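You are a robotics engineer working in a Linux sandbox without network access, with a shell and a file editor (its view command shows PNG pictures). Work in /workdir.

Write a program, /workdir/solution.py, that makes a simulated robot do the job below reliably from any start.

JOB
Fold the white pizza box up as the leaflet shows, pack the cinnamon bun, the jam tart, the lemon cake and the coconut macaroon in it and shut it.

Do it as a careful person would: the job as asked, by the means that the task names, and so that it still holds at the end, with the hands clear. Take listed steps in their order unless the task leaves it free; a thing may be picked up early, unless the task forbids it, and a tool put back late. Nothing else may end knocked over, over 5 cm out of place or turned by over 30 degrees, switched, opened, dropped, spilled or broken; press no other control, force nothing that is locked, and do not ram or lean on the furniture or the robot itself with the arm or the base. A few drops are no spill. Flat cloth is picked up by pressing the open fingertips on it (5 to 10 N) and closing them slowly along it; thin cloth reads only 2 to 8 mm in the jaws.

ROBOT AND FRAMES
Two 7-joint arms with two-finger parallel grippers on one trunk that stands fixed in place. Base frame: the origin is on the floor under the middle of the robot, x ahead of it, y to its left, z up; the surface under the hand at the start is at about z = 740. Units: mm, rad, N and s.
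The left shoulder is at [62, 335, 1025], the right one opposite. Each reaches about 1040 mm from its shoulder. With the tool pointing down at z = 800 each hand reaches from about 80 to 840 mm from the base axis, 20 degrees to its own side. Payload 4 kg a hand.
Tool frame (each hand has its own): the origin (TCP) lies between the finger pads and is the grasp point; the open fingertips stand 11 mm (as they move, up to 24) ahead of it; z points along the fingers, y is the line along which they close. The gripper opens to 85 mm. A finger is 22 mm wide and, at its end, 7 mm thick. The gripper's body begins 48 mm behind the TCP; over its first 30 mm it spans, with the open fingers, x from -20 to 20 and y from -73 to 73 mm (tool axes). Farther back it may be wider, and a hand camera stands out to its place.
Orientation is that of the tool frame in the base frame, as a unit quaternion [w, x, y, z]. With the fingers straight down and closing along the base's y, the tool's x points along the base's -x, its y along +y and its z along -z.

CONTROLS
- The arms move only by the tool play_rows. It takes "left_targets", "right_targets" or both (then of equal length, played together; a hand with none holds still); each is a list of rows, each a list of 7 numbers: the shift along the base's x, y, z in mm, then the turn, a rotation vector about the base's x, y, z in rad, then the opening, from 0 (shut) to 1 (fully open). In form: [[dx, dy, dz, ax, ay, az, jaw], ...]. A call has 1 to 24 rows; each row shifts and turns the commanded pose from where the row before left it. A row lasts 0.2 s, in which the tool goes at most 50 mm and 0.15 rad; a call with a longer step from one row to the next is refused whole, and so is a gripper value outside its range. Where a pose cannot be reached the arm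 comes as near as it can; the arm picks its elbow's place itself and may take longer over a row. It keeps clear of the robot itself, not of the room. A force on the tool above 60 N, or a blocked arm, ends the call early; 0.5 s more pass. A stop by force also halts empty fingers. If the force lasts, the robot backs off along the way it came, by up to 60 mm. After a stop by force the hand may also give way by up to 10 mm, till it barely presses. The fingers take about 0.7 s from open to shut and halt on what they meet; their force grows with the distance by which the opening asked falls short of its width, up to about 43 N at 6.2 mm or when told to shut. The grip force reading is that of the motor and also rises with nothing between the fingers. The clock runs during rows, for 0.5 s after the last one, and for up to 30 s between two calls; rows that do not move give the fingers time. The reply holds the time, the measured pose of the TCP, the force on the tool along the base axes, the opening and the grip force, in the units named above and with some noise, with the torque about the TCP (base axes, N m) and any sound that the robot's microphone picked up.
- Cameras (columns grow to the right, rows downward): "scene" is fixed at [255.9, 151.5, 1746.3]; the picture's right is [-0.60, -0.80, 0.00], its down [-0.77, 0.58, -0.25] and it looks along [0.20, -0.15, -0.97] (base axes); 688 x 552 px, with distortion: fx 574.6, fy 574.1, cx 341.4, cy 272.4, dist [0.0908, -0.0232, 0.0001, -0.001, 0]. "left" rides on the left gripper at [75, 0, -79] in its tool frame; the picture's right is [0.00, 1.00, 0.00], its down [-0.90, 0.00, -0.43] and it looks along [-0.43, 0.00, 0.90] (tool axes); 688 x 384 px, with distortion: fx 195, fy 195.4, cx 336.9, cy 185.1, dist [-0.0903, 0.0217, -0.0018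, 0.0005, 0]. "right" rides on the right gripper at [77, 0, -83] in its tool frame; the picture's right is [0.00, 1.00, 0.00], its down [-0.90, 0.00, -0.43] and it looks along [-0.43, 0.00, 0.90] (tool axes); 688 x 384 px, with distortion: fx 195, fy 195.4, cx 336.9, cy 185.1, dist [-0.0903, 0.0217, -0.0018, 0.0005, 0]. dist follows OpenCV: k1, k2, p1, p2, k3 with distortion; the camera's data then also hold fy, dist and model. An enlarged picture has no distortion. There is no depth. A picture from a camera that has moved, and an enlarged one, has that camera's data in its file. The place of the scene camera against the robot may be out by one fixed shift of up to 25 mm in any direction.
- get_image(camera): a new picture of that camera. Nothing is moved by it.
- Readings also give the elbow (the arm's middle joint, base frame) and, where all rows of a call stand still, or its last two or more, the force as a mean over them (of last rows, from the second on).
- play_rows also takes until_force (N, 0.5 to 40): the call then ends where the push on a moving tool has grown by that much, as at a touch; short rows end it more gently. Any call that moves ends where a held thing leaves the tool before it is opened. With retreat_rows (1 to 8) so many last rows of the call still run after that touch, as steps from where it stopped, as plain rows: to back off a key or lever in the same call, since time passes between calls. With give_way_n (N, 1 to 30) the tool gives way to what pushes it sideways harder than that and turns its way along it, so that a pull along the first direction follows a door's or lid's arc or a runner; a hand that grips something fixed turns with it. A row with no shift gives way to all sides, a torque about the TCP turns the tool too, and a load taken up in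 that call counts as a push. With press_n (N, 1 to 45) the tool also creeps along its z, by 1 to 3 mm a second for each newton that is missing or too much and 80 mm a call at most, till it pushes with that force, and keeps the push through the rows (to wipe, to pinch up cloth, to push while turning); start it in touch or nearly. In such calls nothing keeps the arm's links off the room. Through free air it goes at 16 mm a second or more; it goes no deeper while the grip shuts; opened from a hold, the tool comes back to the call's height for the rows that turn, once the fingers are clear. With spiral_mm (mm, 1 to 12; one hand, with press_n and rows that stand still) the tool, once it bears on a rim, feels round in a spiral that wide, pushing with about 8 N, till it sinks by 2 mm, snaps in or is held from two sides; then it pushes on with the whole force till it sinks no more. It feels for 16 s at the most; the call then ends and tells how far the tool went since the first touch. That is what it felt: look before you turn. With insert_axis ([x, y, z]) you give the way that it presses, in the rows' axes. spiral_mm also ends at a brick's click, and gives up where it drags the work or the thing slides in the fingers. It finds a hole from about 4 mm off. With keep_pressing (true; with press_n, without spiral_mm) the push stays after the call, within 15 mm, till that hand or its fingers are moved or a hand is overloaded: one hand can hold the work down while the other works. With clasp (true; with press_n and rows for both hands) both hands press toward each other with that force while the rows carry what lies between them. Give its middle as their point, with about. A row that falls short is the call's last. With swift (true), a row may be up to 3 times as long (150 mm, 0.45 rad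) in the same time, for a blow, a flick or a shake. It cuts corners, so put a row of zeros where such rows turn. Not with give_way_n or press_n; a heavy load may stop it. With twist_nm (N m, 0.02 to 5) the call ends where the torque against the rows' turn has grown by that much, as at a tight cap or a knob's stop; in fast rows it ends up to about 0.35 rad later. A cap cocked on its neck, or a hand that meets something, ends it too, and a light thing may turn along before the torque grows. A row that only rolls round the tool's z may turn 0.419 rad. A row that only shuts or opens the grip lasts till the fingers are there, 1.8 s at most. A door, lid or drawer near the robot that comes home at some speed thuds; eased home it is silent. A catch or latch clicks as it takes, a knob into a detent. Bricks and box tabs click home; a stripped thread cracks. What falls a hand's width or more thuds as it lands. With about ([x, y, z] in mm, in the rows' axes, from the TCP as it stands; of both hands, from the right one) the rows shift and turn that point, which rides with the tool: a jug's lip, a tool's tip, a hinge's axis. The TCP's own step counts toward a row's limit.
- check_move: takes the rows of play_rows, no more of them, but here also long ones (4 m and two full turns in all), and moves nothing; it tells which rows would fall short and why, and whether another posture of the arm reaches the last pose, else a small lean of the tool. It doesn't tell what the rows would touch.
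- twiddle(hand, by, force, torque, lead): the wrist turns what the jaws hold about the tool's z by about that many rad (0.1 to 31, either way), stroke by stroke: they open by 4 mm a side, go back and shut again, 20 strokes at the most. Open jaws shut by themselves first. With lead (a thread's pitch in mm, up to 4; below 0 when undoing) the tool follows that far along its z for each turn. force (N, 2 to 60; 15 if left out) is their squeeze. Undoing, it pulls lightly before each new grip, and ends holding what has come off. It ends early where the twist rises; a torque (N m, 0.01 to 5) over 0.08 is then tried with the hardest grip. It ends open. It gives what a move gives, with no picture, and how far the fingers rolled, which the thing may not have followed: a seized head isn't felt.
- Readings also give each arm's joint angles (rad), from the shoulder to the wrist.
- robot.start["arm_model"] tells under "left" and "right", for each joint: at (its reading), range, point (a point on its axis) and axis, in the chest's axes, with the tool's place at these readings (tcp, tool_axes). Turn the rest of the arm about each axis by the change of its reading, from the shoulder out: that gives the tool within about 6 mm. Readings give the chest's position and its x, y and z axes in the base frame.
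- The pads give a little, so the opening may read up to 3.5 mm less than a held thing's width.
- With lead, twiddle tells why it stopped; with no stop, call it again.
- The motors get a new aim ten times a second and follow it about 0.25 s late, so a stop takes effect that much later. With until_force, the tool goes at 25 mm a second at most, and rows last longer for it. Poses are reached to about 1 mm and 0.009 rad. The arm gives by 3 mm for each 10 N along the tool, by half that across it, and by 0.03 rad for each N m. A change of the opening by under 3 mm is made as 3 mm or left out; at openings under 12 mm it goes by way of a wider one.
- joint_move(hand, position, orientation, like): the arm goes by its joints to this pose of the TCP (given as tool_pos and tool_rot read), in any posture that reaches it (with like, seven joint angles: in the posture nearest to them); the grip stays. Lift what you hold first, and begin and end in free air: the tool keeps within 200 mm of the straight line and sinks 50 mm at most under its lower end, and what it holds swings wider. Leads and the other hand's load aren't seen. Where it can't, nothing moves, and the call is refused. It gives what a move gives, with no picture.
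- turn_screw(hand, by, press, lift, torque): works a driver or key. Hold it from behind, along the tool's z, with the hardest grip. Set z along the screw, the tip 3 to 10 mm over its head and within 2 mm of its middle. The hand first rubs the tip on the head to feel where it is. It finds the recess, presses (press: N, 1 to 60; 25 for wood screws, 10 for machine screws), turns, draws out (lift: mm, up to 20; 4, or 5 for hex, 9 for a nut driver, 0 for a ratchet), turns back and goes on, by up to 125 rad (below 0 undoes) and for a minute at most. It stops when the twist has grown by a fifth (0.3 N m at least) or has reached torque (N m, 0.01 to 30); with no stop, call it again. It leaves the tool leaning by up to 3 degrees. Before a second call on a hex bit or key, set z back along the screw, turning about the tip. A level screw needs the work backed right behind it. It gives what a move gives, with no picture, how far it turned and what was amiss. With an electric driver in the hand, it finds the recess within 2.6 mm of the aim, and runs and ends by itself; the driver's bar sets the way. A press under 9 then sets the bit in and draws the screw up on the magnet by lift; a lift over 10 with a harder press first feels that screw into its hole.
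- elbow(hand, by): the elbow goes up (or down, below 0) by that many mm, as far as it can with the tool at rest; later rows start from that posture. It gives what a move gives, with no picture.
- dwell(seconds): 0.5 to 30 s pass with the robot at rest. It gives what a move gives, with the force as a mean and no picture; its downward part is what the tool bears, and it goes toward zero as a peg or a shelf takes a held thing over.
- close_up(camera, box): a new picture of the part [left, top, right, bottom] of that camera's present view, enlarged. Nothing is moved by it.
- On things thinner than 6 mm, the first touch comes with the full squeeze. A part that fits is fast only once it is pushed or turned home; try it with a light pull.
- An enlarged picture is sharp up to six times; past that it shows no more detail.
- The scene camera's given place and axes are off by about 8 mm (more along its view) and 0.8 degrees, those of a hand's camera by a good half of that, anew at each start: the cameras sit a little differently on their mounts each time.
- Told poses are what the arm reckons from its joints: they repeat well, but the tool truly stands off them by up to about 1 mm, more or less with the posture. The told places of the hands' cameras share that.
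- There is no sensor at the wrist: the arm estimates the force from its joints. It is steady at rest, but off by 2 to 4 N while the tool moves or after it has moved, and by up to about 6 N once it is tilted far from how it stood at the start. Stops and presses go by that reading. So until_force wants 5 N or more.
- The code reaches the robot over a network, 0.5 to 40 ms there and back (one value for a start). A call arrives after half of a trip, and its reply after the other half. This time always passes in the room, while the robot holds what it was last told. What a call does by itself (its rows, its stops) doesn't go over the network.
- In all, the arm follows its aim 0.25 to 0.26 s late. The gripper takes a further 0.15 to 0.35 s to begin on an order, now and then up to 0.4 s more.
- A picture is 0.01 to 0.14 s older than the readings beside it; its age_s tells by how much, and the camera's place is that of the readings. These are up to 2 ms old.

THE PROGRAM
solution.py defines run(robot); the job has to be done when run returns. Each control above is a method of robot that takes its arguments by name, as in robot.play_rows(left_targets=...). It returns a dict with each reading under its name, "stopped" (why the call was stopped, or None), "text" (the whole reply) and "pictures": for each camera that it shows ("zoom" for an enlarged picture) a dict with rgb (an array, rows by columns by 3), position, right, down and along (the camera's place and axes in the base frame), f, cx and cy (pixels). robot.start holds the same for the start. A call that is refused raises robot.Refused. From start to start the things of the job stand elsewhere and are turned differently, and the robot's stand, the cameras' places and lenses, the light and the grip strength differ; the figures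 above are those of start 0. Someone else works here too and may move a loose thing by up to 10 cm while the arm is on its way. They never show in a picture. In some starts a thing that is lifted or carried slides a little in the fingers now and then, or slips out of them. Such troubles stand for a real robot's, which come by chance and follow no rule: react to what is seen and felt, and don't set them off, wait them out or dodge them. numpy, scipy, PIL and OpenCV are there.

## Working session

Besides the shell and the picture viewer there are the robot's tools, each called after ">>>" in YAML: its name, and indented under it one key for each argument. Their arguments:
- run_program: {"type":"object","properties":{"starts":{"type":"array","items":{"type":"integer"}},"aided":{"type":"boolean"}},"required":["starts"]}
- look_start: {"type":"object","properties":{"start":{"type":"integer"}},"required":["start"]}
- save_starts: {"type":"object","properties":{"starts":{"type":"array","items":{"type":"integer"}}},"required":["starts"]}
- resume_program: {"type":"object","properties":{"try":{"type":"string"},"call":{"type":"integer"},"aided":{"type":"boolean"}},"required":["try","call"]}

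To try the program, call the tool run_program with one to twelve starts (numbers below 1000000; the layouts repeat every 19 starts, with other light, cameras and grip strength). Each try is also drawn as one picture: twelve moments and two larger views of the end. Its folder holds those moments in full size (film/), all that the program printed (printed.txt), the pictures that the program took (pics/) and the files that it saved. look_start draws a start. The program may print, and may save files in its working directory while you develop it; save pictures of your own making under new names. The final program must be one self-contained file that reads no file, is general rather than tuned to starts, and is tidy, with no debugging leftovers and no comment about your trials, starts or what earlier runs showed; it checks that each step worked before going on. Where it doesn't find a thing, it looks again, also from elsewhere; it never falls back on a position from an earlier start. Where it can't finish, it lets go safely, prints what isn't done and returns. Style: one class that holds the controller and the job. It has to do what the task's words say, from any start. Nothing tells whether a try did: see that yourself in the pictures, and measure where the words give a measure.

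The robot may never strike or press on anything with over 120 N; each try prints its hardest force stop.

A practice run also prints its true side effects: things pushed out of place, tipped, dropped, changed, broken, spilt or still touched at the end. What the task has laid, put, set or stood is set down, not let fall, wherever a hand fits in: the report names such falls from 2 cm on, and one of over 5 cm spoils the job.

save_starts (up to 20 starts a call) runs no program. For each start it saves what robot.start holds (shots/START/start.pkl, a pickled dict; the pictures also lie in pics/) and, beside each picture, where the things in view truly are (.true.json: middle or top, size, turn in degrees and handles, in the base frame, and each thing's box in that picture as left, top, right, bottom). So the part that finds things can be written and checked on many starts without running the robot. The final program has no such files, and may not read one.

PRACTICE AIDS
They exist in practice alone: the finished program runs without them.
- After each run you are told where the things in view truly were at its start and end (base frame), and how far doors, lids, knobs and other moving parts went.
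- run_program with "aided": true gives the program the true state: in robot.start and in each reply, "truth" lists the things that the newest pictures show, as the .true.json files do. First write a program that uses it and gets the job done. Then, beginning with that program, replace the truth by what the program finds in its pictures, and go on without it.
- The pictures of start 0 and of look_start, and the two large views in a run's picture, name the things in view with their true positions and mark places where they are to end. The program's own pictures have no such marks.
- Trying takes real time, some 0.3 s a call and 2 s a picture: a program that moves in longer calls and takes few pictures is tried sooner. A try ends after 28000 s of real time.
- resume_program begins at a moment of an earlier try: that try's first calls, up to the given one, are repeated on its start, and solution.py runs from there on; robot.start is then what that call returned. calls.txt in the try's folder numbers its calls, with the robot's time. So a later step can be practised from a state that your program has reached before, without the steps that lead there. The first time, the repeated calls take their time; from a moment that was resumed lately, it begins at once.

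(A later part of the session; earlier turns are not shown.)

View /workdir/pics/boards.png

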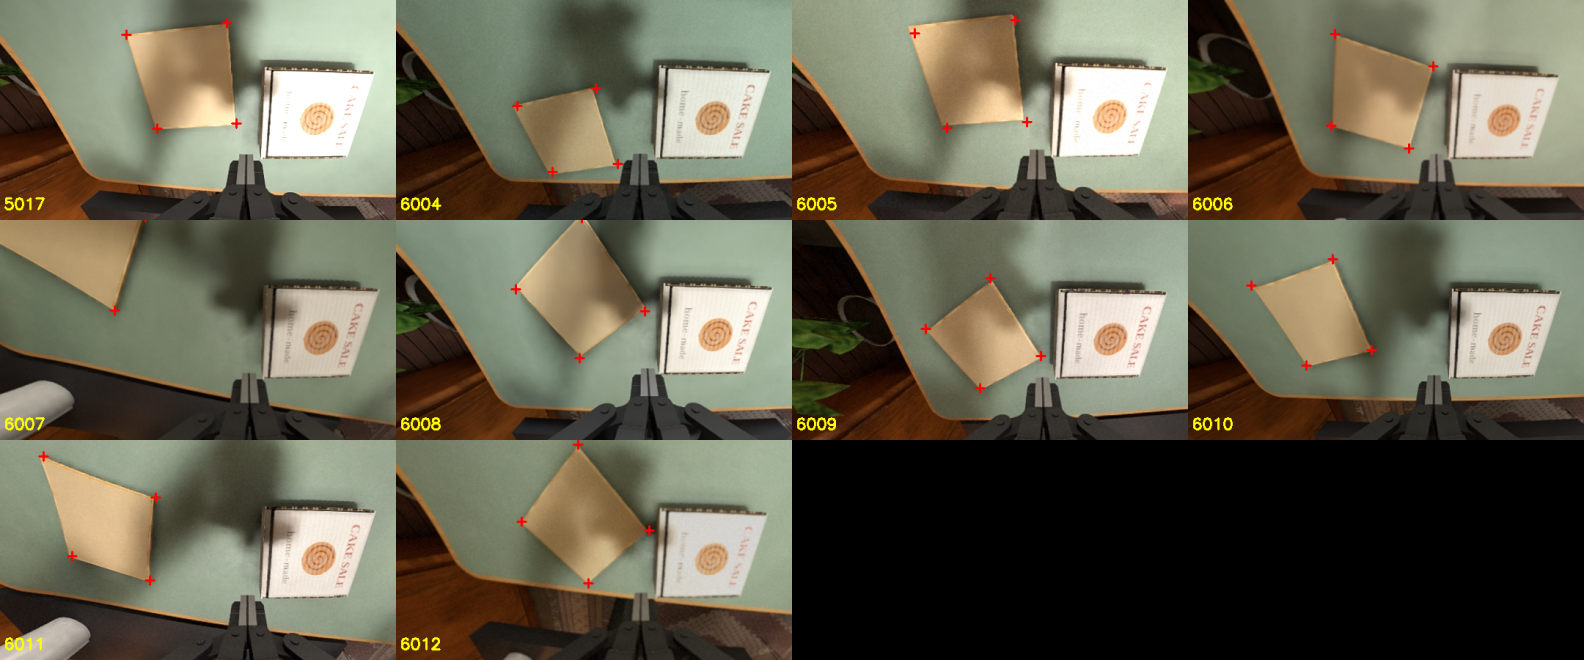

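>>> run_program:
  starts: [6013,6014,6015,6016,6017,6018,6019,6020,6021,6022]

```text
start 6013: the program ran to its end; ended at 1046 s after 568 calls; force stops 0; side effects: none; picture: runs/104_start6013/film.png
truly, at the start (base frame, mm): white pizza box middle [399.0, -257.0, 741.0], turned 161.0 degrees; cinnamon bun middle [447.0, 43.0, 759.0], turned 69.0 degrees; white pizza box inside top [399.0, -259.0, 743.0], turned 161.0 degrees; jam tart middle [477.0, 122.0, 759.0], turned 149.0 degrees; lemon cake middle [368.0, 74.0, 760.0], turned -131.0 degrees; coconut macaroon middle [399.0, 152.0, 761.0], turned -51.0 degrees; white pizza box left back ear middle [460.0, -390.0, 741.0], turned to 0.0 degrees (shut 90.0, open 0.0); white pizza box left side middle [495.0, -290.0, 741.0], turned to -0.0 degrees (shut 90.0, open 0.0); white pizza box back wall middle [364.0, -357.0, 741.0], turned to -0.0 degrees (shut 90.0, open 0.0); white pizza box left lid wing middle [416.0, -486.0, 741.0], turned to 0.0 degrees (shut 90.0, open 0.0); small cake board middle [423.0, 98.0, 744.0], turned -111.0 degrees; white pizza box left front ear middle [530.0, -189.0, 741.0], turned to -0.0 degrees (shut 90.0, open 0.0); pizza box leaflet middle [739.0, -200.0, 873.0], turned -97.0 degrees; white pizza box lid middle [331.0, -453.0, 741.0], turned to 0.0 degrees (shut 90.0, open 0.0); white pizza box front wall middle [434.0, -157.0, 741.0], turned to -0.0 degrees (shut 90.0, open 0.0); white pizza box wall top middle [443.0, -130.0, 741.0], turned to -0.0 degrees (shut 90.0, open 0.0)
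truly, at the end (base frame, mm): white pizza box middle [461.0, -208.0, 741.0], turned -178.0 degrees; cinnamon bun middle [488.0, -238.0, 753.0], turned 69.0 degrees; white pizza box inside top [461.0, -210.0, 743.0], turned -178.0 degrees; jam tart middle [433.0, -184.0, 753.0], turned 149.0 degrees; lemon cake middle [434.0, -239.0, 754.0], turned -132.0 degrees; coconut macaroon middle [487.0, -182.0, 755.0], turned -52.0 degrees; white pizza box right back ear middle [414.0, -288.0, 766.0], turned to 90.8 degrees (shut 90.0, open 0.0); white pizza box back wall middle [463.0, -291.0, 766.0], turned to 87.4 degrees (shut 90.0, open 0.0); white pizza box left back ear middle [512.0, -285.0, 766.0], turned to 90.1 degrees (shut 90.0, open 0.0); white pizza box lid middle [461.0, -215.0, 792.0], turned to 91.5 degrees (shut 90.0, open 0.0); white pizza box right lid wing middle [390.0, -214.0, 773.0], turned to 93.8 degrees (shut 90.0, open 0.0); white pizza box right side middle [384.0, -211.0, 766.0], turned to 90.1 degrees (shut 90.0, open 0.0); white pizza box left lid wing middle [531.0, -210.0, 773.0], turned to 95.6 degrees (shut 90.0, open 0.0); white pizza box left side middle [537.0, -206.0, 766.0], turned to 90.1 degrees (shut 90.0, open 0.0); white pizza box wall top middle [458.0, -130.0, 791.0], turned to 81.1 degrees (shut 90.0, open 0.0); white pizza box lid flap middle [458.0, -138.0, 773.0], turned to 88.0 degrees (shut 90.0, open 0.0)
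truly, parts that move: white pizza box left back ear turns from 90 (shut) to 0 (open) degrees: 0 at the start, -74.3 to 161.7 on the way, 90.1 at the end; white pizza box left side turns from 90 (shut) to 0 (open) degrees: -0 at the start, -0 to 159.6 on the way, 90.1 at the end; white pizza box back wall turns from 90 (shut) to 0 (open) degrees: -0 at the start, -0.9 to 90.5 on the way, 87.4 at the end; white pizza box left lid wing turns from 90 (shut) to 0 (open) degrees: 0 at the start, 0 to 163.5 on the way, 95.6 at the end; white pizza box left front ear turns from 90 (shut) to 0 (open) degrees: -0 at the start, -74.3 to 149.1 on the way, 89.6 at the end; white pizza box lid turns from 90 (shut) to 0 (open) degrees: 0 at the start, -1.4 to 91.5 on the way, 91.5 at the end; white pizza box front wall turns from 90 (shut) to 0 (open) degrees: -0 at the start, -0 to 91.2 on the way, 89.5 at the end; white pizza box wall top turns from 90 (shut) to 0 (open) degrees: -0 at the start, -0 to 98.5 on the way, 81.1 at the end
The box is folded, packed and shut.

start 6014: the program ran to its end; ended at 938 s after 533 calls; force stops 0; side effects: none; picture: runs/104_start6014/film.png
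truly, at the start (base frame, mm): white pizza box middle [452.0, -223.0, 741.0], turned -167.0 degrees; cinnamon bun middle [360.0, 138.0, 759.0], turned -54.0 degrees; white pizza box inside top [452.0, -224.0, 743.0], turned -167.0 degrees; jam tart middle [410.0, 70.0, 759.0], turned 26.0 degrees; lemon cake middle [428.0, 187.0, 760.0], turned 106.0 degrees; coconut macaroon middle [477.0, 120.0, 761.0], turned -174.0 degrees; small cake board middle [419.0, 129.0, 744.0], turned 126.0 degrees; white pizza box front wall middle [428.0, -119.0, 741.0], turned to -0.0 degrees (shut 90.0, open 0.0); white pizza box wall top middle [422.0, -92.0, 741.0], turned to -0.0 degrees (shut 90.0, open 0.0); white pizza box inner wall middle [416.0, -65.0, 741.0], turned to 0.0 degrees (shut 90.0, open 0.0); white pizza box left front ear middle [526.0, -95.0, 741.0], turned to -0.0 degrees (shut 90.0, open 0.0); white pizza box right front ear middle [330.0, -140.0, 741.0], turned to -0.0 degrees (shut 90.0, open 0.0); white pizza box left side middle [551.0, -200.0, 741.0], turned to -0.0 degrees (shut 90.0, open 0.0); white pizza box right side middle [353.0, -245.0, 741.0], turned to -0.0 degrees (shut 90.0, open 0.0); white pizza box back wall middle [476.0, -326.0, 741.0], turned to -0.0 degrees (shut 90.0, open 0.0); white pizza box left back ear middle [574.0, -303.0, 741.0], turned to 0.0 degrees (shut 90.0, open 0.0)
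truly, at the end (base frame, mm): white pizza box middle [462.0, -86.0, 741.0], turned -176.0 degrees; cinnamon bun middle [494.0, -114.0, 753.0], turned -54.0 degrees; white pizza box inside top [462.0, -88.0, 743.0], turned -176.0 degrees; jam tart middle [434.0, -63.0, 753.0], turned 27.0 degrees; lemon cake middle [436.0, -118.0, 754.0], turned 106.0 degrees; coconut macaroon middle [487.0, -57.0, 755.0], turned -175.0 degrees; white pizza box right back ear middle [419.0, -166.0, 766.0], turned to 91.1 degrees (shut 90.0, open 0.0); white pizza box back wall middle [468.0, -168.0, 766.0], turned to 87.5 degrees (shut 90.0, open 0.0); white pizza box left back ear middle [516.0, -160.0, 766.0], turned to 91.0 degrees (shut 90.0, open 0.0)
truly, parts that move: white pizza box front wall turns from 90 (shut) to 0 (open) degrees: -0 at the start, -0 to 91.2 on the way, 89.4 at the end; white pizza box wall top turns from 90 (shut) to 0 (open) degrees: -0 at the start, -1.8 to 97.9 on the way, 92 at the end; white pizza box inner wall turns from 90 (shut) to 0 (open) degrees: 0 at the start, 0 to 109.7 on the way, 87.2 at the end; white pizza box left front ear turns from 90 (shut) to 0 (open) degrees: -0 at the start, -73.1 to 149.4 on the way, 89.6 at the end; white pizza box right front ear turns from 90 (shut) to 0 (open) degrees: -0 at the start, -75.2 to 148.1 on the way, 89.6 at the end; white pizza box left side turns from 90 (shut) to 0 (open) degrees: -0 at the start, -0 to 159.2 on the way, 90.3 at the end; white pizza box right side turns from 90 (shut) to 0 (open) degrees: -0 at the start, -0 to 159.8 on the way, 90.3 at the end; white pizza box back wall turns from 90 (shut) to 0 (open) degrees: -0 at the start, -0.3 to 90.6 on the way, 87.5 at the end
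The box is folded, packed and shut.

start 6015: the program ran to its end; ended at 970 s after 546 calls; force stops 0; side effects: none; picture: runs/104_start6015/film.png
truly, at the start (base frame, mm): white pizza box middle [561.0, -197.0, 741.0], turned -146.0 degrees; cinnamon bun middle [639.0, 41.0, 759.0], turned -1.0 degrees; white pizza box inside top [562.0, -199.0, 743.0], turned -146.0 degrees; jam tart middle [723.0, 39.0, 759.0], turned 79.0 degrees; lemon cake middle [641.0, 125.0, 760.0], turned 159.0 degrees; coconut macaroon middle [725.0, 123.0, 761.0], turned -121.0 degrees; white pizza box right side middle [477.0, -254.0, 741.0], turned to -0.0 degrees (shut 90.0, open 0.0); white pizza box front wall middle [502.0, -109.0, 741.0], turned to -0.0 degrees (shut 90.0, open 0.0); white pizza box right front ear middle [417.0, -165.0, 741.0], turned to -0.0 degrees (shut 90.0, open 0.0); white pizza box wall top middle [486.0, -86.0, 741.0], turned to -0.0 degrees (shut 90.0, open 0.0); white pizza box inner wall middle [471.0, -63.0, 741.0], turned to 0.0 degrees (shut 90.0, open 0.0); white pizza box back wall middle [621.0, -285.0, 741.0], turned to -0.0 degrees (shut 90.0, open 0.0); white pizza box left side middle [645.0, -141.0, 741.0], turned to -0.0 degrees (shut 90.0, open 0.0); white pizza box right back ear middle [537.0, -341.0, 741.0], turned to 0.0 degrees (shut 90.0, open 0.0); white pizza box left front ear middle [585.0, -52.0, 741.0], turned to -0.0 degrees (shut 90.0, open 0.0); white pizza box left back ear middle [704.0, -228.0, 741.0], turned to 0.0 degrees (shut 90.0, open 0.0)
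truly, at the end (base frame, mm): white pizza box middle [535.0, -124.0, 741.0], turned -176.0 degrees; cinnamon bun middle [564.0, -153.0, 753.0], turned 1.0 degrees; white pizza box inside top [535.0, -126.0, 743.0], turned -176.0 degrees; jam tart middle [506.0, -101.0, 753.0], turned 78.0 degrees; lemon cake middle [510.0, -157.0, 754.0], turned 158.0 degrees; coconut macaroon middle [562.0, -96.0, 755.0], turned -119.0 degrees; white pizza box right back ear middle [491.0, -205.0, 766.0], turned to 90.0 degrees (shut 90.0, open 0.0); white pizza box back wall middle [540.0, -206.0, 766.0], turned to 87.4 degrees (shut 90.0, open 0.0); white pizza box left back ear middle [589.0, -199.0, 766.0], turned to 90.1 degrees (shut 90.0, open 0.0); white pizza box right lid wing middle [465.0, -132.0, 774.0], turned to 95.3 degrees (shut 90.0, open 0.0); white pizza box right side middle [459.0, -129.0, 766.0], turned to 90.2 degrees (shut 90.0, open 0.0); white pizza box lid middle [535.0, -131.0, 793.0], turned to 90.9 degrees (shut 90.0, open 0.0)
truly, parts that move: white pizza box right side turns from 90 (shut) to 0 (open) degrees: -0 at the start, -0 to 160.5 on the way, 90.2 at the end; white pizza box front wall turns from 90 (shut) to 0 (open) degrees: -0 at the start, -0 to 91.1 on the way, 89.5 at the end; white pizza box right front ear turns from 90 (shut) to 0 (open) degrees: -0 at the start, -77.2 to 146.3 on the way, 89.6 at the end; white pizza box wall top turns from 90 (shut) to 0 (open) degrees: -0 at the start, -0 to 98 on the way, 82.7 at the end; white pizza box inner wall turns from 90 (shut) to 0 (open) degrees: 0 at the start, -1.9 to 98.8 on the way, 96.4 at the end; white pizza box back wall turns from 90 (shut) to 0 (open) degrees: -0 at the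 start, -0.4 to 90.5 on the way, 87.4 at the end; white pizza box left side turns from 90 (shut) to 0 (open) degrees: -0 at the start, -0 to 159.7 on the way, 90.2 at the end; white pizza box right back ear turns from 90 (shut) to 0 (open) degrees: 0 at the start, -77.1 to 160.7 on the way, 90 at the end
The box is folded, packed and shut.

start 6016: the program ran to its end; ended at 1001 s after 556 calls; force stops 0; side effects: none; picture: runs/104_start6016/film.png
truly, at the start (base frame, mm): white pizza box middle [518.0, -2.0, 741.0], turned -166.0 degrees; cinnamon bun middle [597.0, 335.0, 759.0], turned -111.0 degrees; white pizza box inside top [518.0, -4.0, 743.0], turned -166.0 degrees; jam tart middle [567.0, 257.0, 759.0], turned -31.0 degrees; lemon cake middle [675.0, 305.0, 760.0], turned 49.0 degrees; coconut macaroon middle [645.0, 227.0, 761.0], turned 129.0 degrees; white pizza box right side middle [420.0, -27.0, 741.0], turned to -0.0 degrees (shut 90.0, open 0.0); white pizza box right front ear middle [393.0, 77.0, 741.0], turned to -0.0 degrees (shut 90.0, open 0.0); small cake board middle [621.0, 281.0, 744.0], turned 69.0 degrees; white pizza box right back ear middle [446.0, -130.0, 741.0], turned to 0.0 degrees (shut 90.0, open 0.0); white pizza box front wall middle [491.0, 101.0, 741.0], turned to -0.0 degrees (shut 90.0, open 0.0); white pizza box wall top middle [484.0, 128.0, 741.0], turned to -0.0 degrees (shut 90.0, open 0.0); white pizza box inner wall middle [478.0, 154.0, 741.0], turned to 0.0 degrees (shut 90.0, open 0.0); white pizza box back wall middle [544.0, -105.0, 741.0], turned to -0.0 degrees (shut 90.0, open 0.0); white pizza box left side middle [616.0, 23.0, 741.0], turned to -0.0 degrees (shut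 90.0, open 0.0); white pizza box left front ear middle [589.0, 127.0, 741.0], turned to -0.0 degrees (shut 90.0, open 0.0)
truly, at the end (base frame, mm): white pizza box middle [514.0, -45.0, 741.0], turned -180.0 degrees; cinnamon bun middle [543.0, -75.0, 753.0], turned -111.0 degrees; white pizza box inside top [514.0, -47.0, 743.0], turned -180.0 degrees; jam tart middle [487.0, -19.0, 753.0], turned -30.0 degrees; lemon cake middle [488.0, -75.0, 754.0], turned 51.0 degrees; coconut macaroon middle [540.0, -20.0, 755.0], turned 129.0 degrees; small cake board middle [621.0, 281.0, 744.0], turned 69.0 degrees; white pizza box right back ear middle [466.0, -123.0, 766.0], turned to 90.8 degrees (shut 90.0, open 0.0)
truly, parts that move: white pizza box right side turns from 90 (shut) to 0 (open) degrees: -0 at the start, -0 to 160.4 on the way, 90.2 at the end; white pizza box right front ear turns from 90 (shut) to 0 (open) degrees: -0 at the start, -77.1 to 145.7 on the way, 89.6 at the end; white pizza box right back ear turns from 90 (shut) to 0 (open) degrees: 0 at the start, -77.1 to 160.8 on the way, 90.8 at the end; white pizza box front wall turns from 90 (shut) to 0 (open) degrees: -0 at the start, -0.1 to 91.1 on the way, 89.4 at the end; white pizza box wall top turns from 90 (shut) to 0 (open) degrees: -0 at the start, -1.7 to 97.8 on the way, 91.8 at the end; white pizza box inner wall turns from 90 (shut) to 0 (open) degrees: 0 at the start, -0.1 to 109.8 on the way, 87.4 at the end; white pizza box back wall turns from 90 (shut) to 0 (open) degrees: -0 at the start, -0.7 to 90.6 on the way, 87.5 at the end; white pizza box left side turns from 90 (shut) to 0 (open) degrees: -0 at the start, -0 to 158.8 on the way, 90.1 at the end
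The box is folded, packed and shut.

start 6017: the program ran to its end; ended at 941 s after 515 calls; force stops 0; side effects: none; picture: runs/104_start6017/film.png
truly, at the start (base frame, mm): white pizza box middle [550.0, -164.0, 741.0], turned -172.0 degrees; cinnamon bun middle [370.0, 208.0, 759.0], turned -26.0 degrees; white pizza box inside top [551.0, -165.0, 743.0], turned -172.0 degrees; jam tart middle [445.0, 171.0, 759.0], turned 54.0 degrees; lemon cake middle [407.0, 283.0, 760.0], turned 134.0 degrees; coconut macaroon middle [483.0, 246.0, 761.0], turned -146.0 degrees; small cake board middle [426.0, 227.0, 744.0], turned 154.0 degrees; white pizza box right side middle [450.0, -178.0, 741.0], turned to -0.0 degrees (shut 90.0, open 0.0); white pizza box right front ear middle [435.0, -72.0, 741.0], turned to -0.0 degrees (shut 90.0, open 0.0); white pizza box front wall middle [535.0, -59.0, 741.0], turned to -0.0 degrees (shut 90.0, open 0.0); white pizza box right back ear middle [465.0, -283.0, 741.0], turned to 0.0 degrees (shut 90.0, open 0.0); white pizza box wall top middle [531.0, -31.0, 741.0], turned to -0.0 degrees (shut 90.0, open 0.0); white pizza box inner wall middle [527.0, -4.0, 741.0], turned to 0.0 degrees (shut 90.0, open 0.0); white pizza box back wall middle [565.0, -269.0, 741.0], turned to -0.0 degrees (shut 90.0, open 0.0); white pizza box left side middle [650.0, -149.0, 741.0], turned to -0.0 degrees (shut 90.0, open 0.0); white pizza box left front ear middle [635.0, -43.0, 741.0], turned to -0.0 degrees (shut 90.0, open 0.0)
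truly, at the end (base frame, mm): white pizza box middle [494.0, -2.0, 741.0], turned -180.0 degrees; cinnamon bun middle [521.0, -31.0, 753.0], turned -28.0 degrees; white pizza box inside top [494.0, -4.0, 743.0], turned -180.0 degrees; jam tart middle [466.0, 23.0, 753.0], turned 54.0 degrees; lemon cake middle [466.0, -33.0, 754.0], turned 133.0 degrees; coconut macaroon middle [522.0, 24.0, 755.0], turned -147.0 degrees; small cake board middle [426.0, 227.0, 744.0], turned 154.0 degrees
truly, parts that move: white pizza box right side turns from 90 (shut) to 0 (open) degrees: -0 at the start, -0 to 160.3 on the way, 90.5 at the end; white pizza box right front ear turns from 90 (shut) to 0 (open) degrees: -0 at the start, -76.7 to 148.2 on the way, 89.6 at the end; white pizza box front wall turns from 90 (shut) to 0 (open) degrees: -0 at the start, -0 to 91.1 on the way, 89.4 at the end; white pizza box right back ear turns from 90 (shut) to 0 (open) degrees: 0 at the start, -76.6 to 161.1 on the way, 93.3 at the end; white pizza box wall top turns from 90 (shut) to 0 (open) degrees: -0 at the start, -0 to 98.6 on the way, 86.3 at the end; white pizza box inner wall turns from 90 (shut) to 0 (open) degrees: 0 at the start, -4.3 to 108.7 on the way, 92.8 at the end; white pizza box back wall turns from 90 (shut) to 0 (open) degrees: -0 at the start, -0.3 to 90.6 on the way, 87.9 at the end; white pizza box left side turns from 90 (shut) to 0 (open) degrees: -0 at the start, -0 to 159.2 on the way, 90.5 at the end
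The box is folded, packed and shut.

start 6018: the program ran to its end; ended at 971 s after 537 calls; force stops 0; side effects: none; picture: runs/104_start6018/film.png
truly, at the start (base frame, mm): white pizza box middle [611.0, -271.0, 741.0], turned -155.0 degrees; cinnamon bun middle [539.0, 165.0, 759.0], turned -165.0 degrees; white pizza box inside top [612.0, -272.0, 743.0], turned -155.0 degrees; jam tart middle [457.0, 143.0, 759.0], turned -85.0 degrees; lemon cake middle [560.0, 83.0, 760.0], turned -5.0 degrees; coconut macaroon middle [478.0, 62.0, 761.0], turned 75.0 degrees; white pizza box right front ear middle [474.0, -217.0, 742.0], turned to 0.0 degrees (shut 90.0, open 0.0); white pizza box front wall middle [566.0, -175.0, 742.0], turned to 0.0 degrees (shut 90.0, open 0.0); white pizza box wall top middle [554.0, -150.0, 742.0], turned to 0.0 degrees (shut 90.0, open 0.0); white pizza box inner wall middle [542.0, -125.0, 742.0], turned to 0.0 degrees (shut 90.0, open 0.0); small cake board middle [508.0, 113.0, 744.0], turned 15.0 degrees; white pizza box right side middle [520.0, -314.0, 741.0], turned to 0.0 degrees (shut 90.0, open 0.0); white pizza box left front ear middle [656.0, -130.0, 741.0], turned to -0.0 degrees (shut 90.0, open 0.0); white pizza box left side middle [703.0, -227.0, 741.0], turned to 0.0 degrees (shut 90.0, open 0.0); white pizza box right back ear middle [566.0, -410.0, 741.0], turned to 0.0 degrees (shut 90.0, open 0.0); white pizza box back wall middle [657.0, -367.0, 742.0], turned to 0.1 degrees (shut 90.0, open 0.0)
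truly, at the end (base frame, mm): white pizza box middle [528.0, -109.0, 741.0], turned -176.0 degrees; cinnamon bun middle [559.0, -139.0, 753.0], turned -166.0 degrees; white pizza box inside top [528.0, -111.0, 743.0], turned -176.0 degrees; jam tart middle [499.0, -86.0, 753.0], turned -85.0 degrees; lemon cake middle [503.0, -141.0, 754.0], turned -5.0 degrees; coconut macaroon middle [554.0, -81.0, 755.0], turned 74.0 degrees; white pizza box right back ear middle [485.0, -190.0, 766.0], turned to 91.1 degrees (shut 90.0, open 0.0); white pizza box back wall middle [534.0, -192.0, 766.0], turned to 87.4 degrees (shut 90.0, open 0.0); white pizza box left back ear middle [582.0, -183.0, 765.0], turned to 91.4 degrees (shut 90.0, open 0.0); white pizza box right lid wing middle [458.0, -118.0, 774.0], turned to 95.0 degrees (shut 90.0, open 0.0)
truly, parts that move: white pizza box right front ear turns from 90 (shut) to 0 (open) degrees: 0 at the start, -76.8 to 146.5 on the way, 89.6 at the end; white pizza box front wall turns from 90 (shut) to 0 (open) degrees: 0 at the start, 0 to 91 on the way, 89.4 at the end; white pizza box wall top turns from 90 (shut) to 0 (open) degrees: 0 at the start, -2 to 98.5 on the way, 91.9 at the end; white pizza box inner wall turns from 90 (shut) to 0 (open) degrees: 0 at the start, 0 to 109.1 on the way, 87.2 at the end; white pizza box right side turns from 90 (shut) to 0 (open) degrees: 0 at the start, 0 to 160.3 on the way, 90.3 at the end; white pizza box left front ear turns from 90 (shut) to 0 (open) degrees: -0 at the start, -70.8 to 151.8 on the way, 89.6 at the end; white pizza box left side turns from 90 (shut) to 0 (open) degrees: 0 at the start, 0 to 158.5 on the way, 91.2 at the end; white pizza box right back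 ear turns from 90 (shut) to 0 (open) degrees: 0 at the start, -76.7 to 162 on the way, 91.1 at the end
The box is folded, packed and shut.

start 6019: the program ran to its end; ended at 980 s after 538 calls; force stops 0; side effects: none; picture: runs/104_start6019/film.png
truly, at the start (base frame, mm): white pizza box middle [619.0, -294.0, 742.0], turned -160.0 degrees; cinnamon bun middle [533.0, -10.0, 759.0], turned 90.0 degrees; white pizza box inside top [619.0, -295.0, 743.0], turned -160.0 degrees; jam tart middle [533.0, 74.0, 759.0], turned 170.0 degrees; lemon cake middle [449.0, -11.0, 760.0], turned -110.0 degrees; coconut macaroon middle [449.0, 73.0, 761.0], turned -30.0 degrees; small cake board middle [491.0, 31.0, 744.0], turned -90.0 degrees; white pizza box right front ear middle [487.0, -227.0, 742.0], turned to -0.0 degrees (shut 90.0, open 0.0); white pizza box right side middle [524.0, -328.0, 742.0], turned to 0.0 degrees (shut 90.0, open 0.0); white pizza box front wall middle [583.0, -194.0, 742.0], turned to -0.0 degrees (shut 90.0, open 0.0); white pizza box right back ear middle [560.0, -427.0, 742.0], turned to 0.0 degrees (shut 90.0, open 0.0); white pizza box wall top middle [573.0, -167.0, 742.0], turned to 0.0 degrees (shut 90.0, open 0.0); white pizza box inner wall middle [564.0, -141.0, 742.0], turned to 0.0 degrees (shut 90.0, open 0.0); white pizza box back wall middle [655.0, -393.0, 742.0], turned to 0.2 degrees (shut 90.0, open 0.0); white pizza box left front ear middle [677.0, -158.0, 742.0], turned to -0.0 degrees (shut 90.0, open 0.0); white pizza box left side middle [714.0, -259.0, 742.0], turned to 0.0 degrees (shut 90.0, open 0.0)
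truly, at the end (base frame, mm): white pizza box middle [468.0, -184.0, 741.0], turned -174.0 degrees; cinnamon bun middle [500.0, -212.0, 753.0], turned 91.0 degrees; white pizza box inside top [468.0, -185.0, 743.0], turned -174.0 degrees; jam tart middle [437.0, -161.0, 753.0], turned 170.0 degrees; lemon cake middle [443.0, -217.0, 754.0], turned -111.0 degrees; coconut macaroon middle [494.0, -153.0, 755.0], turned -28.0 degrees; white pizza box right back ear middle [427.0, -267.0, 766.0], turned to 90.1 degrees (shut 90.0, open 0.0); white pizza box back wall middle [476.0, -266.0, 766.0], turned to 87.4 degrees (shut 90.0, open 0.0); white pizza box left back ear middle [524.0, -256.0, 766.0], turned to 90.9 degrees (shut 90.0, open 0.0); white pizza box lid middle [468.0, -191.0, 792.0], turned to 91.5 degrees (shut 90.0, open 0.0); white pizza box right lid wing middle [398.0, -195.0, 773.0], turned to 94.9 degrees (shut 90.0, open 0.0); white pizza box right side middle [391.0, -192.0, 766.0], turned to 90.1 degrees (shut 90.0, open 0.0); white pizza box left lid wing middle [538.0, -180.0, 773.0], turned to 94.5 degrees (shut 90.0, open 0.0); white pizza box left side middle [544.0, -176.0, 766.0], turned to 90.1 degrees (shut 90.0, open 0.0); white pizza box wall top middle [459.0, -106.0, 791.0], turned to 82.2 degrees (shut 90.0, open 0.0)
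truly, parts that move: white pizza box right front ear turns from 90 (shut) to 0 (open) degrees: -0 at the start, -76 to 147.4 on the way, 89.6 at the end; white pizza box right side turns from 90 (shut) to 0 (open) degrees: 0 at the start, 0 to 160.1 on the way, 90.1 at the end; white pizza box front wall turns from 90 (shut) to 0 (open) degrees: -0 at the start, -0 to 91 on the way, 89.5 at the end; white pizza box right back ear turns from 90 (shut) to 0 (open) degrees: 0 at the start, -76 to 160.7 on the way, 90.1 at the end; white pizza box wall top turns from 90 (shut) to 0 (open) degrees: 0 at the start, -0.4 to 97.9 on the way, 82.2 at the end; white pizza box inner wall turns from 90 (shut) to 0 (open) degrees: 0 at the start, -0.1 to 109.1 on the way, 96.8 at the end; white pizza box back wall turns from 90 (shut) to 0 (open) degrees: 0.2 at the start, -0.4 to 90.5 on the way, 87.4 at the end; white pizza box left front ear turns from 90 (shut) to 0 (open) degrees: -0 at the start, -75.2 to 145.6 on the way, 89.6 at the end
The box is folded, packed and shut.

start 6020: the program ran to its end; ended at 976 s after 542 calls; force stops 0; side effects: none; picture: runs/104_start6020/film.png
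truly, at the start (base frame, mm): white pizza box middle [328.0, -187.0, 741.0], turned -154.0 degrees; cinnamon bun middle [423.0, 121.0, 759.0], turned 115.0 degrees; white pizza box inside top [328.0, -188.0, 743.0], turned -154.0 degrees; jam tart middle [387.0, 197.0, 759.0], turned -165.0 degrees; lemon cake middle [347.0, 85.0, 760.0], turned -85.0 degrees; coconut macaroon middle [311.0, 161.0, 761.0], turned -5.0 degrees; white pizza box left lid wing middle [501.0, -337.0, 741.0], turned to 0.0 degrees (shut 90.0, open 0.0); white pizza box lid middle [418.0, -373.0, 741.0], turned to 0.0 degrees (shut 90.0, open 0.0); white pizza box left back ear middle [465.0, -238.0, 741.0], turned to 0.0 degrees (shut 90.0, open 0.0); white pizza box lid flap middle [460.0, -460.0, 741.0], turned to 0.0 degrees (shut 90.0, open 0.0); white pizza box back wall middle [374.0, -282.0, 741.0], turned to -0.0 degrees (shut 90.0, open 0.0); white pizza box right lid wing middle [337.0, -416.0, 741.0], turned to 0.0 degrees (shut 90.0, open 0.0); white pizza box left side middle [419.0, -143.0, 741.0], turned to -0.0 degrees (shut 90.0, open 0.0); white pizza box right back ear middle [283.0, -326.0, 741.0], turned to 0.0 degrees (shut 90.0, open 0.0); small cake board middle [367.0, 141.0, 744.0], turned -65.0 degrees; small red t-shirt middle [673.0, -551.0, 772.0], its own corners (two of the hem, then the upper outer ends) [[594.0, -555.0, 741.0], [666.0, -547.0, 741.0], [722.0, -649.0, 741.0], [618.0, -474.0, 741.0]], the middle of its top edge [757.0, -573.0, 745.0], 20% lying open
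truly, at the end (base frame, mm): white pizza box middle [395.0, -218.0, 741.0], turned -165.0 degrees; cinnamon bun middle [429.0, -241.0, 753.0], turned 115.0 degrees; white pizza box inside top [395.0, -220.0, 743.0], turned -165.0 degrees; jam tart middle [363.0, -203.0, 753.0], turned -165.0 degrees; lemon cake middle [374.0, -255.0, 754.0], turned -85.0 degrees; coconut macaroon middle [414.0, -187.0, 755.0], turned -6.0 degrees; white pizza box right back ear middle [367.0, -306.0, 766.0], turned to 91.4 degrees (shut 90.0, open 0.0); white pizza box back wall middle [416.0, -298.0, 766.0], turned to 87.5 degrees (shut 90.0, open 0.0); white pizza box left back ear middle [462.0, -280.0, 766.0], turned to 91.5 degrees (shut 90.0, open 0.0); white pizza box lid middle [396.0, -225.0, 792.0], turned to 91.3 degrees (shut 90.0, open 0.0); white pizza box right lid wing middle [327.0, -240.0, 773.0], turned to 94.4 degrees (shut 90.0, open 0.0); white pizza box right side middle [321.0, -238.0, 766.0], turned to 90.1 degrees (shut 90.0, open 0.0); white pizza box left lid wing middle [463.0, -203.0, 773.0], turned to 95.6 degrees (shut 90.0, open 0.0); small red t-shirt middle [673.0, -551.0, 772.0], its own corners (two of the hem, then the upper outer ends) [[594.0, -555.0, 741.0], [666.0, -547.0, 741.0], [722.0, -649.0, 741.0], [618.0, -474.0, 741.0]], the middle of its top edge [757.0, -573.0, 745.0], 20% lying open; white pizza box left side middle [469.0, -198.0, 766.0], turned to 90.1 degrees (shut 90.0, open 0.0); white pizza box wall top middle [375.0, -142.0, 791.0], turned to 88.4 degrees (shut 90.0, open 0.0)
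truly, parts that move: white pizza box left lid wing turns from 90 (shut) to 0 (open) degrees: 0 at the start, 0 to 163.7 on the way, 95.6 at the end; white pizza box lid turns from 90 (shut) to 0 (open) degrees: 0 at the start, -1.4 to 91.3 on the way, 91.3 at the end; white pizza box left back ear turns from 90 (shut) to 0 (open) degrees: 0 at the start, -75 to 161.5 on the way, 91.5 at the end; white pizza box lid flap turns from 90 (shut) to 0 (open) degrees: 0 at the start, -1.3 to 109.8 on the way, 88.2 at the end; white pizza box back wall turns from 90 (shut) to 0 (open) degrees: -0 at the start, -0.9 to 90.6 on the way, 87.5 at the end; white pizza box right lid wing turns from 90 (shut) to 0 (open) degrees: 0 at the start, 0 to 161.4 on the way, 94.4 at the end; white pizza box left side turns from 90 (shut) to 0 (open) degrees: -0 at the start, -0 to 159.8 on the way, 90.1 at the end; white pizza box right back ear turns from 90 (shut) to 0 (open) degrees: 0 at the start, -74.6 to 161.8 on the way, 91.4 at the end
The box is folded, packed and shut.

start 6021: the program ran to its end; ended at 930 s after 514 calls; force stops 0; side effects: none; picture: runs/104_start6021/film.png
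truly, at the start (base frame, mm): white pizza box middle [426.0, -72.0, 741.0], turned 155.0 degrees; cinnamon bun middle [354.0, 302.0, 759.0], turned -57.0 degrees; white pizza box inside top [425.0, -73.0, 743.0], turned 155.0 degrees; jam tart middle [399.0, 231.0, 759.0], turned 23.0 degrees; lemon cake middle [424.0, 347.0, 760.0], turned 103.0 degrees; coconut macaroon middle [470.0, 276.0, 761.0], turned -177.0 degrees; white pizza box right side middle [334.0, -30.0, 741.0], turned to -0.0 degrees (shut 90.0, open 0.0); white pizza box right front ear middle [379.0, 68.0, 741.0], turned to -0.0 degrees (shut 90.0, open 0.0); white pizza box front wall middle [471.0, 25.0, 741.0], turned to -0.0 degrees (shut 90.0, open 0.0); white pizza box wall top middle [482.0, 50.0, 741.0], turned to -0.0 degrees (shut 90.0, open 0.0); white pizza box inner wall middle [494.0, 75.0, 741.0], turned to 0.0 degrees (shut 90.0, open 0.0); white pizza box right back ear middle [290.0, -126.0, 741.0], turned to 0.0 degrees (shut 90.0, open 0.0); white pizza box back wall middle [382.0, -168.0, 741.0], turned to -0.0 degrees (shut 90.0, open 0.0); white pizza box left side middle [518.0, -114.0, 741.0], turned to -0.0 degrees (shut 90.0, open 0.0); white pizza box left front ear middle [563.0, -16.0, 741.0], turned to -0.0 degrees (shut 90.0, open 0.0); white pizza box left back ear middle [474.0, -210.0, 741.0], turned to 0.0 degrees (shut 90.0, open 0.0)
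truly, at the end (base frame, mm): white pizza box middle [506.0, -49.0, 741.0], turned -179.0 degrees; cinnamon bun middle [536.0, -80.0, 753.0], turned -58.0 degrees; white pizza box inside top [506.0, -51.0, 743.0], turned -179.0 degrees; jam tart middle [479.0, -23.0, 753.0], turned 23.0 degrees; lemon cake middle [479.0, -80.0, 754.0], turned 102.0 degrees; coconut macaroon middle [533.0, -22.0, 755.0], turned -178.0 degrees; small cake board middle [412.0, 289.0, 744.0], turned 123.0 degrees; small red t-shirt middle [723.0, -500.0, 772.0], its own corners (two of the hem, then the upper outer ends) [[644.0, -505.0, 741.0], [716.0, -497.0, 741.0], [772.0, -599.0, 741.0], [668.0, -424.0, 741.0]], the middle of its top edge [807.0, -523.0, 745.0], 20% lying open; white pizza box right back ear middle [459.0, -128.0, 766.0], turned to 90.7 degrees (shut 90.0, open 0.0); white pizza box back wall middle [508.0, -132.0, 766.0], turned to 87.4 degrees (shut 90.0, open 0.0)
truly, parts that move: white pizza box right side turns from 90 (shut) to 0 (open) degrees: -0 at the start, -0 to 160.2 on the way, 90.3 at the end; white pizza box right front ear turns from 90 (shut) to 0 (open) degrees: -0 at the start, -76.3 to 148.5 on the way, 89.6 at the end; white pizza box front wall turns from 90 (shut) to 0 (open) degrees: -0 at the start, -0 to 91.1 on the way, 89.4 at the end; white pizza box wall top turns from 90 (shut) to 0 (open) degrees: -0 at the start, -3.6 to 98 on the way, 93.3 at the end; white pizza box inner wall turns from 90 (shut) to 0 (open) degrees: 0 at the start, 0 to 109 on the way, 85.8 at the end; white pizza box right back ear turns from 90 (shut) to 0 (open) degrees: 0 at the start, -76.3 to 160.9 on the way, 90.7 at the end; white pizza box back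 wall turns from 90 (shut) to 0 (open) degrees: -0 at the start, -0.2 to 90.6 on the way, 87.4 at the end; white pizza box left side turns from 90 (shut) to 0 (open) degrees: -0 at the start, -0 to 158.7 on the way, 90.1 at the end
The box is folded, packed and shut.

start 6022: the program ran to its end; ended at 951 s after 511 calls; force stops 0; side effects: none; picture: runs/104_start6022/film.png
truly, at the start (base frame, mm): white pizza box middle [382.0, -202.0, 741.0], turned 11.0 degrees; cinnamon bun middle [509.0, 250.0, 759.0], turned 133.0 degrees; white pizza box inside top [382.0, -201.0, 743.0], turned 11.0 degrees; jam tart middle [452.0, 312.0, 759.0], turned -147.0 degrees; lemon cake middle [448.0, 193.0, 760.0], turned -67.0 degrees; coconut macaroon middle [390.0, 254.0, 761.0], turned 13.0 degrees; white pizza box right side middle [481.0, -183.0, 741.0], turned to -0.0 degrees (shut 90.0, open 0.0); white pizza box right back ear middle [461.0, -79.0, 741.0], turned to 0.0 degrees (shut 90.0, open 0.0); pizza box leaflet middle [757.0, -157.0, 873.0], turned -78.0 degrees; white pizza box right front ear middle [502.0, -288.0, 741.0], turned to -0.0 degrees (shut 90.0, open 0.0); white pizza box back wall middle [362.0, -98.0, 741.0], turned to -0.0 degrees (shut 90.0, open 0.0); white pizza box right lid wing middle [431.0, 22.0, 741.0], turned to 0.0 degrees (shut 90.0, open 0.0); small cake board middle [450.0, 252.0, 744.0], turned -47.0 degrees; white pizza box front wall middle [403.0, -307.0, 741.0], turned to -0.0 degrees (shut 90.0, open 0.0); white pizza box lid middle [342.0, 1.0, 741.0], turned to 0.0 degrees (shut 90.0, open 0.0); white pizza box wall top middle [408.0, -334.0, 741.0], turned to -0.0 degrees (shut 90.0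, open 0.0)
truly, at the end (base frame, mm): white pizza box middle [420.0, -215.0, 741.0], turned 0.0 degrees; cinnamon bun middle [448.0, -187.0, 753.0], turned 134.0 degrees; white pizza box inside top [420.0, -213.0, 743.0], turned 0.0 degrees; jam tart middle [393.0, -239.0, 753.0], turned -147.0 degrees; lemon cake middle [391.0, -186.0, 754.0], turned -66.0 degrees; coconut macaroon middle [448.0, -240.0, 755.0], turned 14.0 degrees; white pizza box wall top middle [419.0, -294.0, 791.0], turned to 81.3 degrees (shut 90.0, open 0.0); white pizza box front wall middle [419.0, -297.0, 766.0], turned to 89.5 degrees (shut 90.0, open 0.0); white pizza box lid flap middle [419.0, -285.0, 773.0], turned to 88.0 degrees (shut 90.0, open 0.0); white pizza box inner wall middle [419.0, -290.0, 767.0], turned to 97.8 degrees (shut 90.0, open 0.0); white pizza box lid middle [420.0, -208.0, 792.0], turned to 91.5 degrees (shut 90.0, open 0.0); small cake board middle [450.0, 252.0, 744.0], turned -47.0 degrees; white pizza box left lid wing middle [350.0, -211.0, 773.0], turned to 95.1 degrees (shut 90.0, open 0.0); white pizza box left side middle [343.0, -215.0, 766.0], turned to 90.1 degrees (shut 90.0, open 0.0); white pizza box right lid wing middle [490.0, -212.0, 773.0], turned to 94.7 degrees (shut 90.0, open 0.0); white pizza box right side middle [496.0, -215.0, 766.0], turned to 90.1 degrees (shut 90.0, open 0.0)
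truly, parts that move: white pizza box right side turns from 90 (shut) to 0 (open) degrees: -0 at the start, -0 to 157.9 on the way, 90.1 at the end; white pizza box right back ear turns from 90 (shut) to 0 (open) degrees: 0 at the start, -68.8 to 161.1 on the way, 92.6 at the end; white pizza box right front ear turns from 90 (shut) to 0 (open) degrees: -0 at the start, -68.9 to 149.7 on the way, 89.6 at the end; white pizza box back wall turns from 90 (shut) to 0 (open) degrees: -0 at the start, -0 to 90.6 on the way, 87.7 at the end; white pizza box right lid wing turns from 90 (shut) to 0 (open) degrees: 0 at the start, 0 to 162.1 on the way, 94.7 at the end; white pizza box front wall turns from 90 (shut) to 0 (open) degrees: -0 at the start, -0 to 91 on the way, 89.5 at the end; white pizza box lid turns from 90 (shut) to 0 (open) degrees: 0 at the start, -1.6 to 91.5 on the way, 91.5 at the end; white pizza box wall top turns from 90 (shut) to 0 (open) degrees: -0 at the start, -1.6 to 98.3 on the way, 81.3 at the end
The box is folded, packed and shut.
```

```bash
cd /workdir && ls runs/103_start6009 runs/103_start6009/film; cat runs/103_start6009/printed.txt; grep -ril "stop" runs/103_start6009 --include=*.txt --include=*.json | head
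```

```text
runs/103_start6009:
calls.txt
film
film.png
pics
printed.txt
solution.py

runs/103_start6009/film:
00_0s.png
01_41s.png
02_69s.png
03_106s.png
04_151s.png
05_224s.png
06_279s.png
07_393s.png
08_542s.png
09_716s.png
10_795s.png
11_918s.png
The box is folded, packed and shut.
```

```bash
cd /workdir && python3 dev/t32.py 104; cmp solution.py runs/104_start6022/solution.py && echo "solution.py is the tested file"; for s in 6013 6016; do echo $s; ls runs/104_start$s/pics/*.png | sed 's/.*\///; s/\.png//; s/_left/l/; s/_right/r/; s/_zoom/z/' | tr '\n' ' '; echo; done; for d in runs/10[34]_start*; do awk -v d=$d '{ if ($4=="dwell" && $2-t>9) printf "%s:%d ", $1, $2-t; t=$2 } END {print d}' $d/calls.txt; done
```

```text
6013 lifts 6 picks 4
6014 lifts 6 picks 4
6015 lifts 8 picks 4
6016 lifts 8 picks 4
6017 lifts 6 picks 4
6018 lifts 6 picks 4
6019 lifts 6 picks 4
6020 lifts 8 picks 4
6021 lifts 6 picks 4
6022 lifts 6 picks 4
solution.py is the tested file
6013
000l 000r 000_scene 006l 007r 010l 011r 015r 017r 020r 022r 025r 029l 031l 033l 036l 038l 041l 047l 048r 067l 068r 078l 079r 090r 094l 107l 108r 111l 112r 129l 130r 139l 140r 150l 151r 155l 161l 162r 169l 170r 172l 174r 181l 182r 186r 192l 193r 200l 201r 203l 204r 211l 212r 214l 215r 231l 232r 245l 246r 255l 256r 295r 304l 305r 313l 316r 342l 349l 353l 358l 359r 374l 375r 381l 393l 401l 402r 405l 406r 419l 420r 429l 430r 432l 433r 447l 448r 457l 458r 460l 461r 466l 476l 477r 483l 484r 489l 490z 492l 493z 496l 497z 508l 514l 515z 517l 518z 520l 521z 523l 524z 536l 542l 543z 545l 546z 548l 549z 551l 552z 564l 570l 571z 573l 574z 576l 577z 579l 580z 593l 600l 601z 604l 621l 
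6016
000l 000r 000_scene 006l 007r 010l 011r 015r 018r 020r 023r 025r 029l 032l 034l 037l 039l 042l 048l 049r 067l 068r 078l 079r 090r 094l 107l 108r 111l 112r 128l 130r 139l 140r 150l 151r 156l 161l 162r 169l 170r 172l 174r 181l 182r 186r 192l 193r 200l 201r 203l 204r 211l 212r 217l 218r 224l 225r 227l 228r 244l 245r 258l 259r 268l 269r 299l 307l 309l 314l 315r 330l 331r 336l 349l 356l 357r 359l 360r 372l 373r 375l 376r 387l 388r 391l 392r 405l 406r 415l 416r 418l 419r 433l 434r 443l 444r 446l 447r 452l 462l 463r 469l 470r 475l 476z 479l 480z 482l 483z 494l 500l 501z 503l 504z 507l 508z 510l 511z 524l 530l 531z 533l 534z 536l 537z 539l 540z 552l 558l 559z 561l 562z 564l 565z 567l 568z 582l 588l 589z 592l 609l 
520:10 runs/103_start5017
533:10 runs/103_start6004
525:10 runs/103_start6005
530:10 runs/103_start6006
525:10 runs/103_start6007
510:10 runs/103_start6008
514:10 runs/103_start6009
520:10 runs/103_start6010
515:10 runs/103_start6011
522:10 runs/103_start6012
261:20 565:10 runs/104_start6013
530:10 runs/104_start6014
543:10 runs/104_start6015
553:10 runs/104_start6016
512:10 runs/104_start6017
534:10 runs/104_start6018
535:10 runs/104_start6019
539:10 runs/104_start6020
511:10 runs/104_start6021
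508:10 runs/104_start6022
```

View /workdir/pics/boards.png

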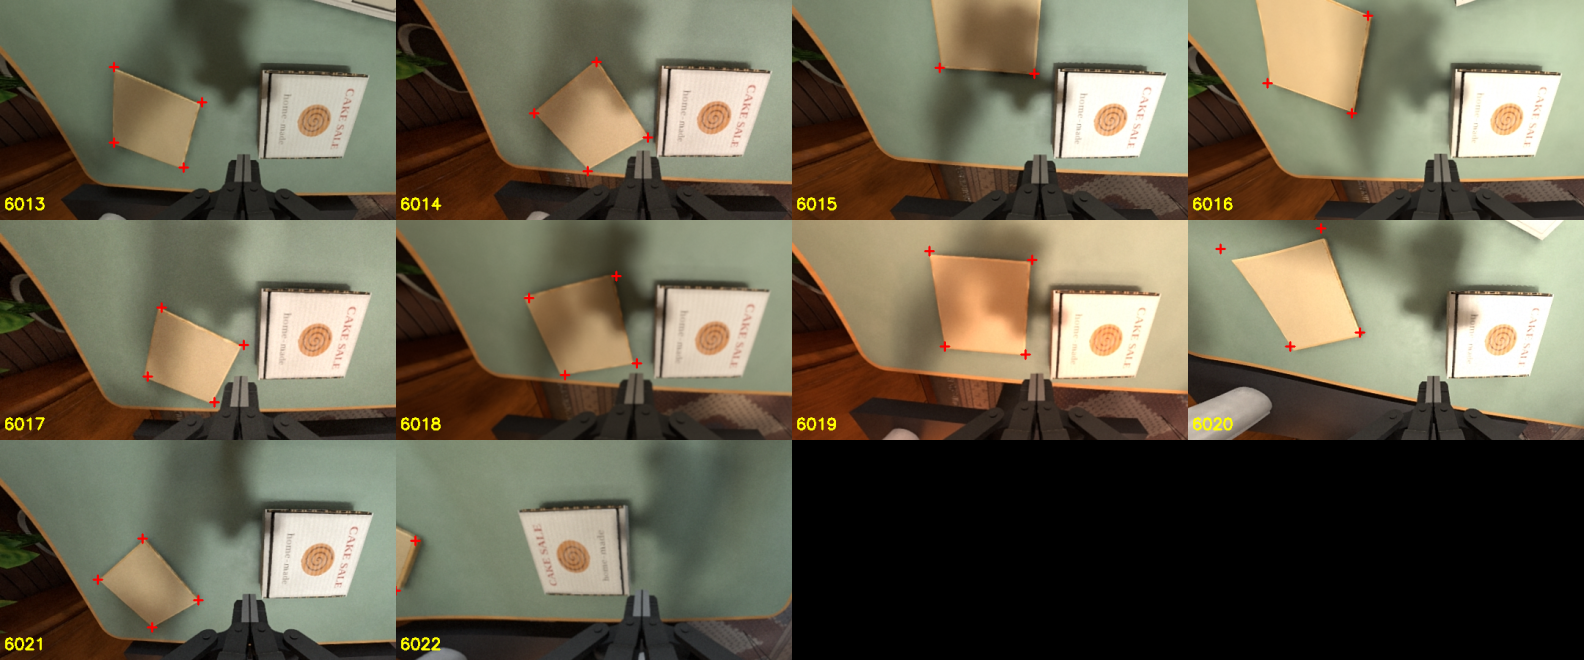

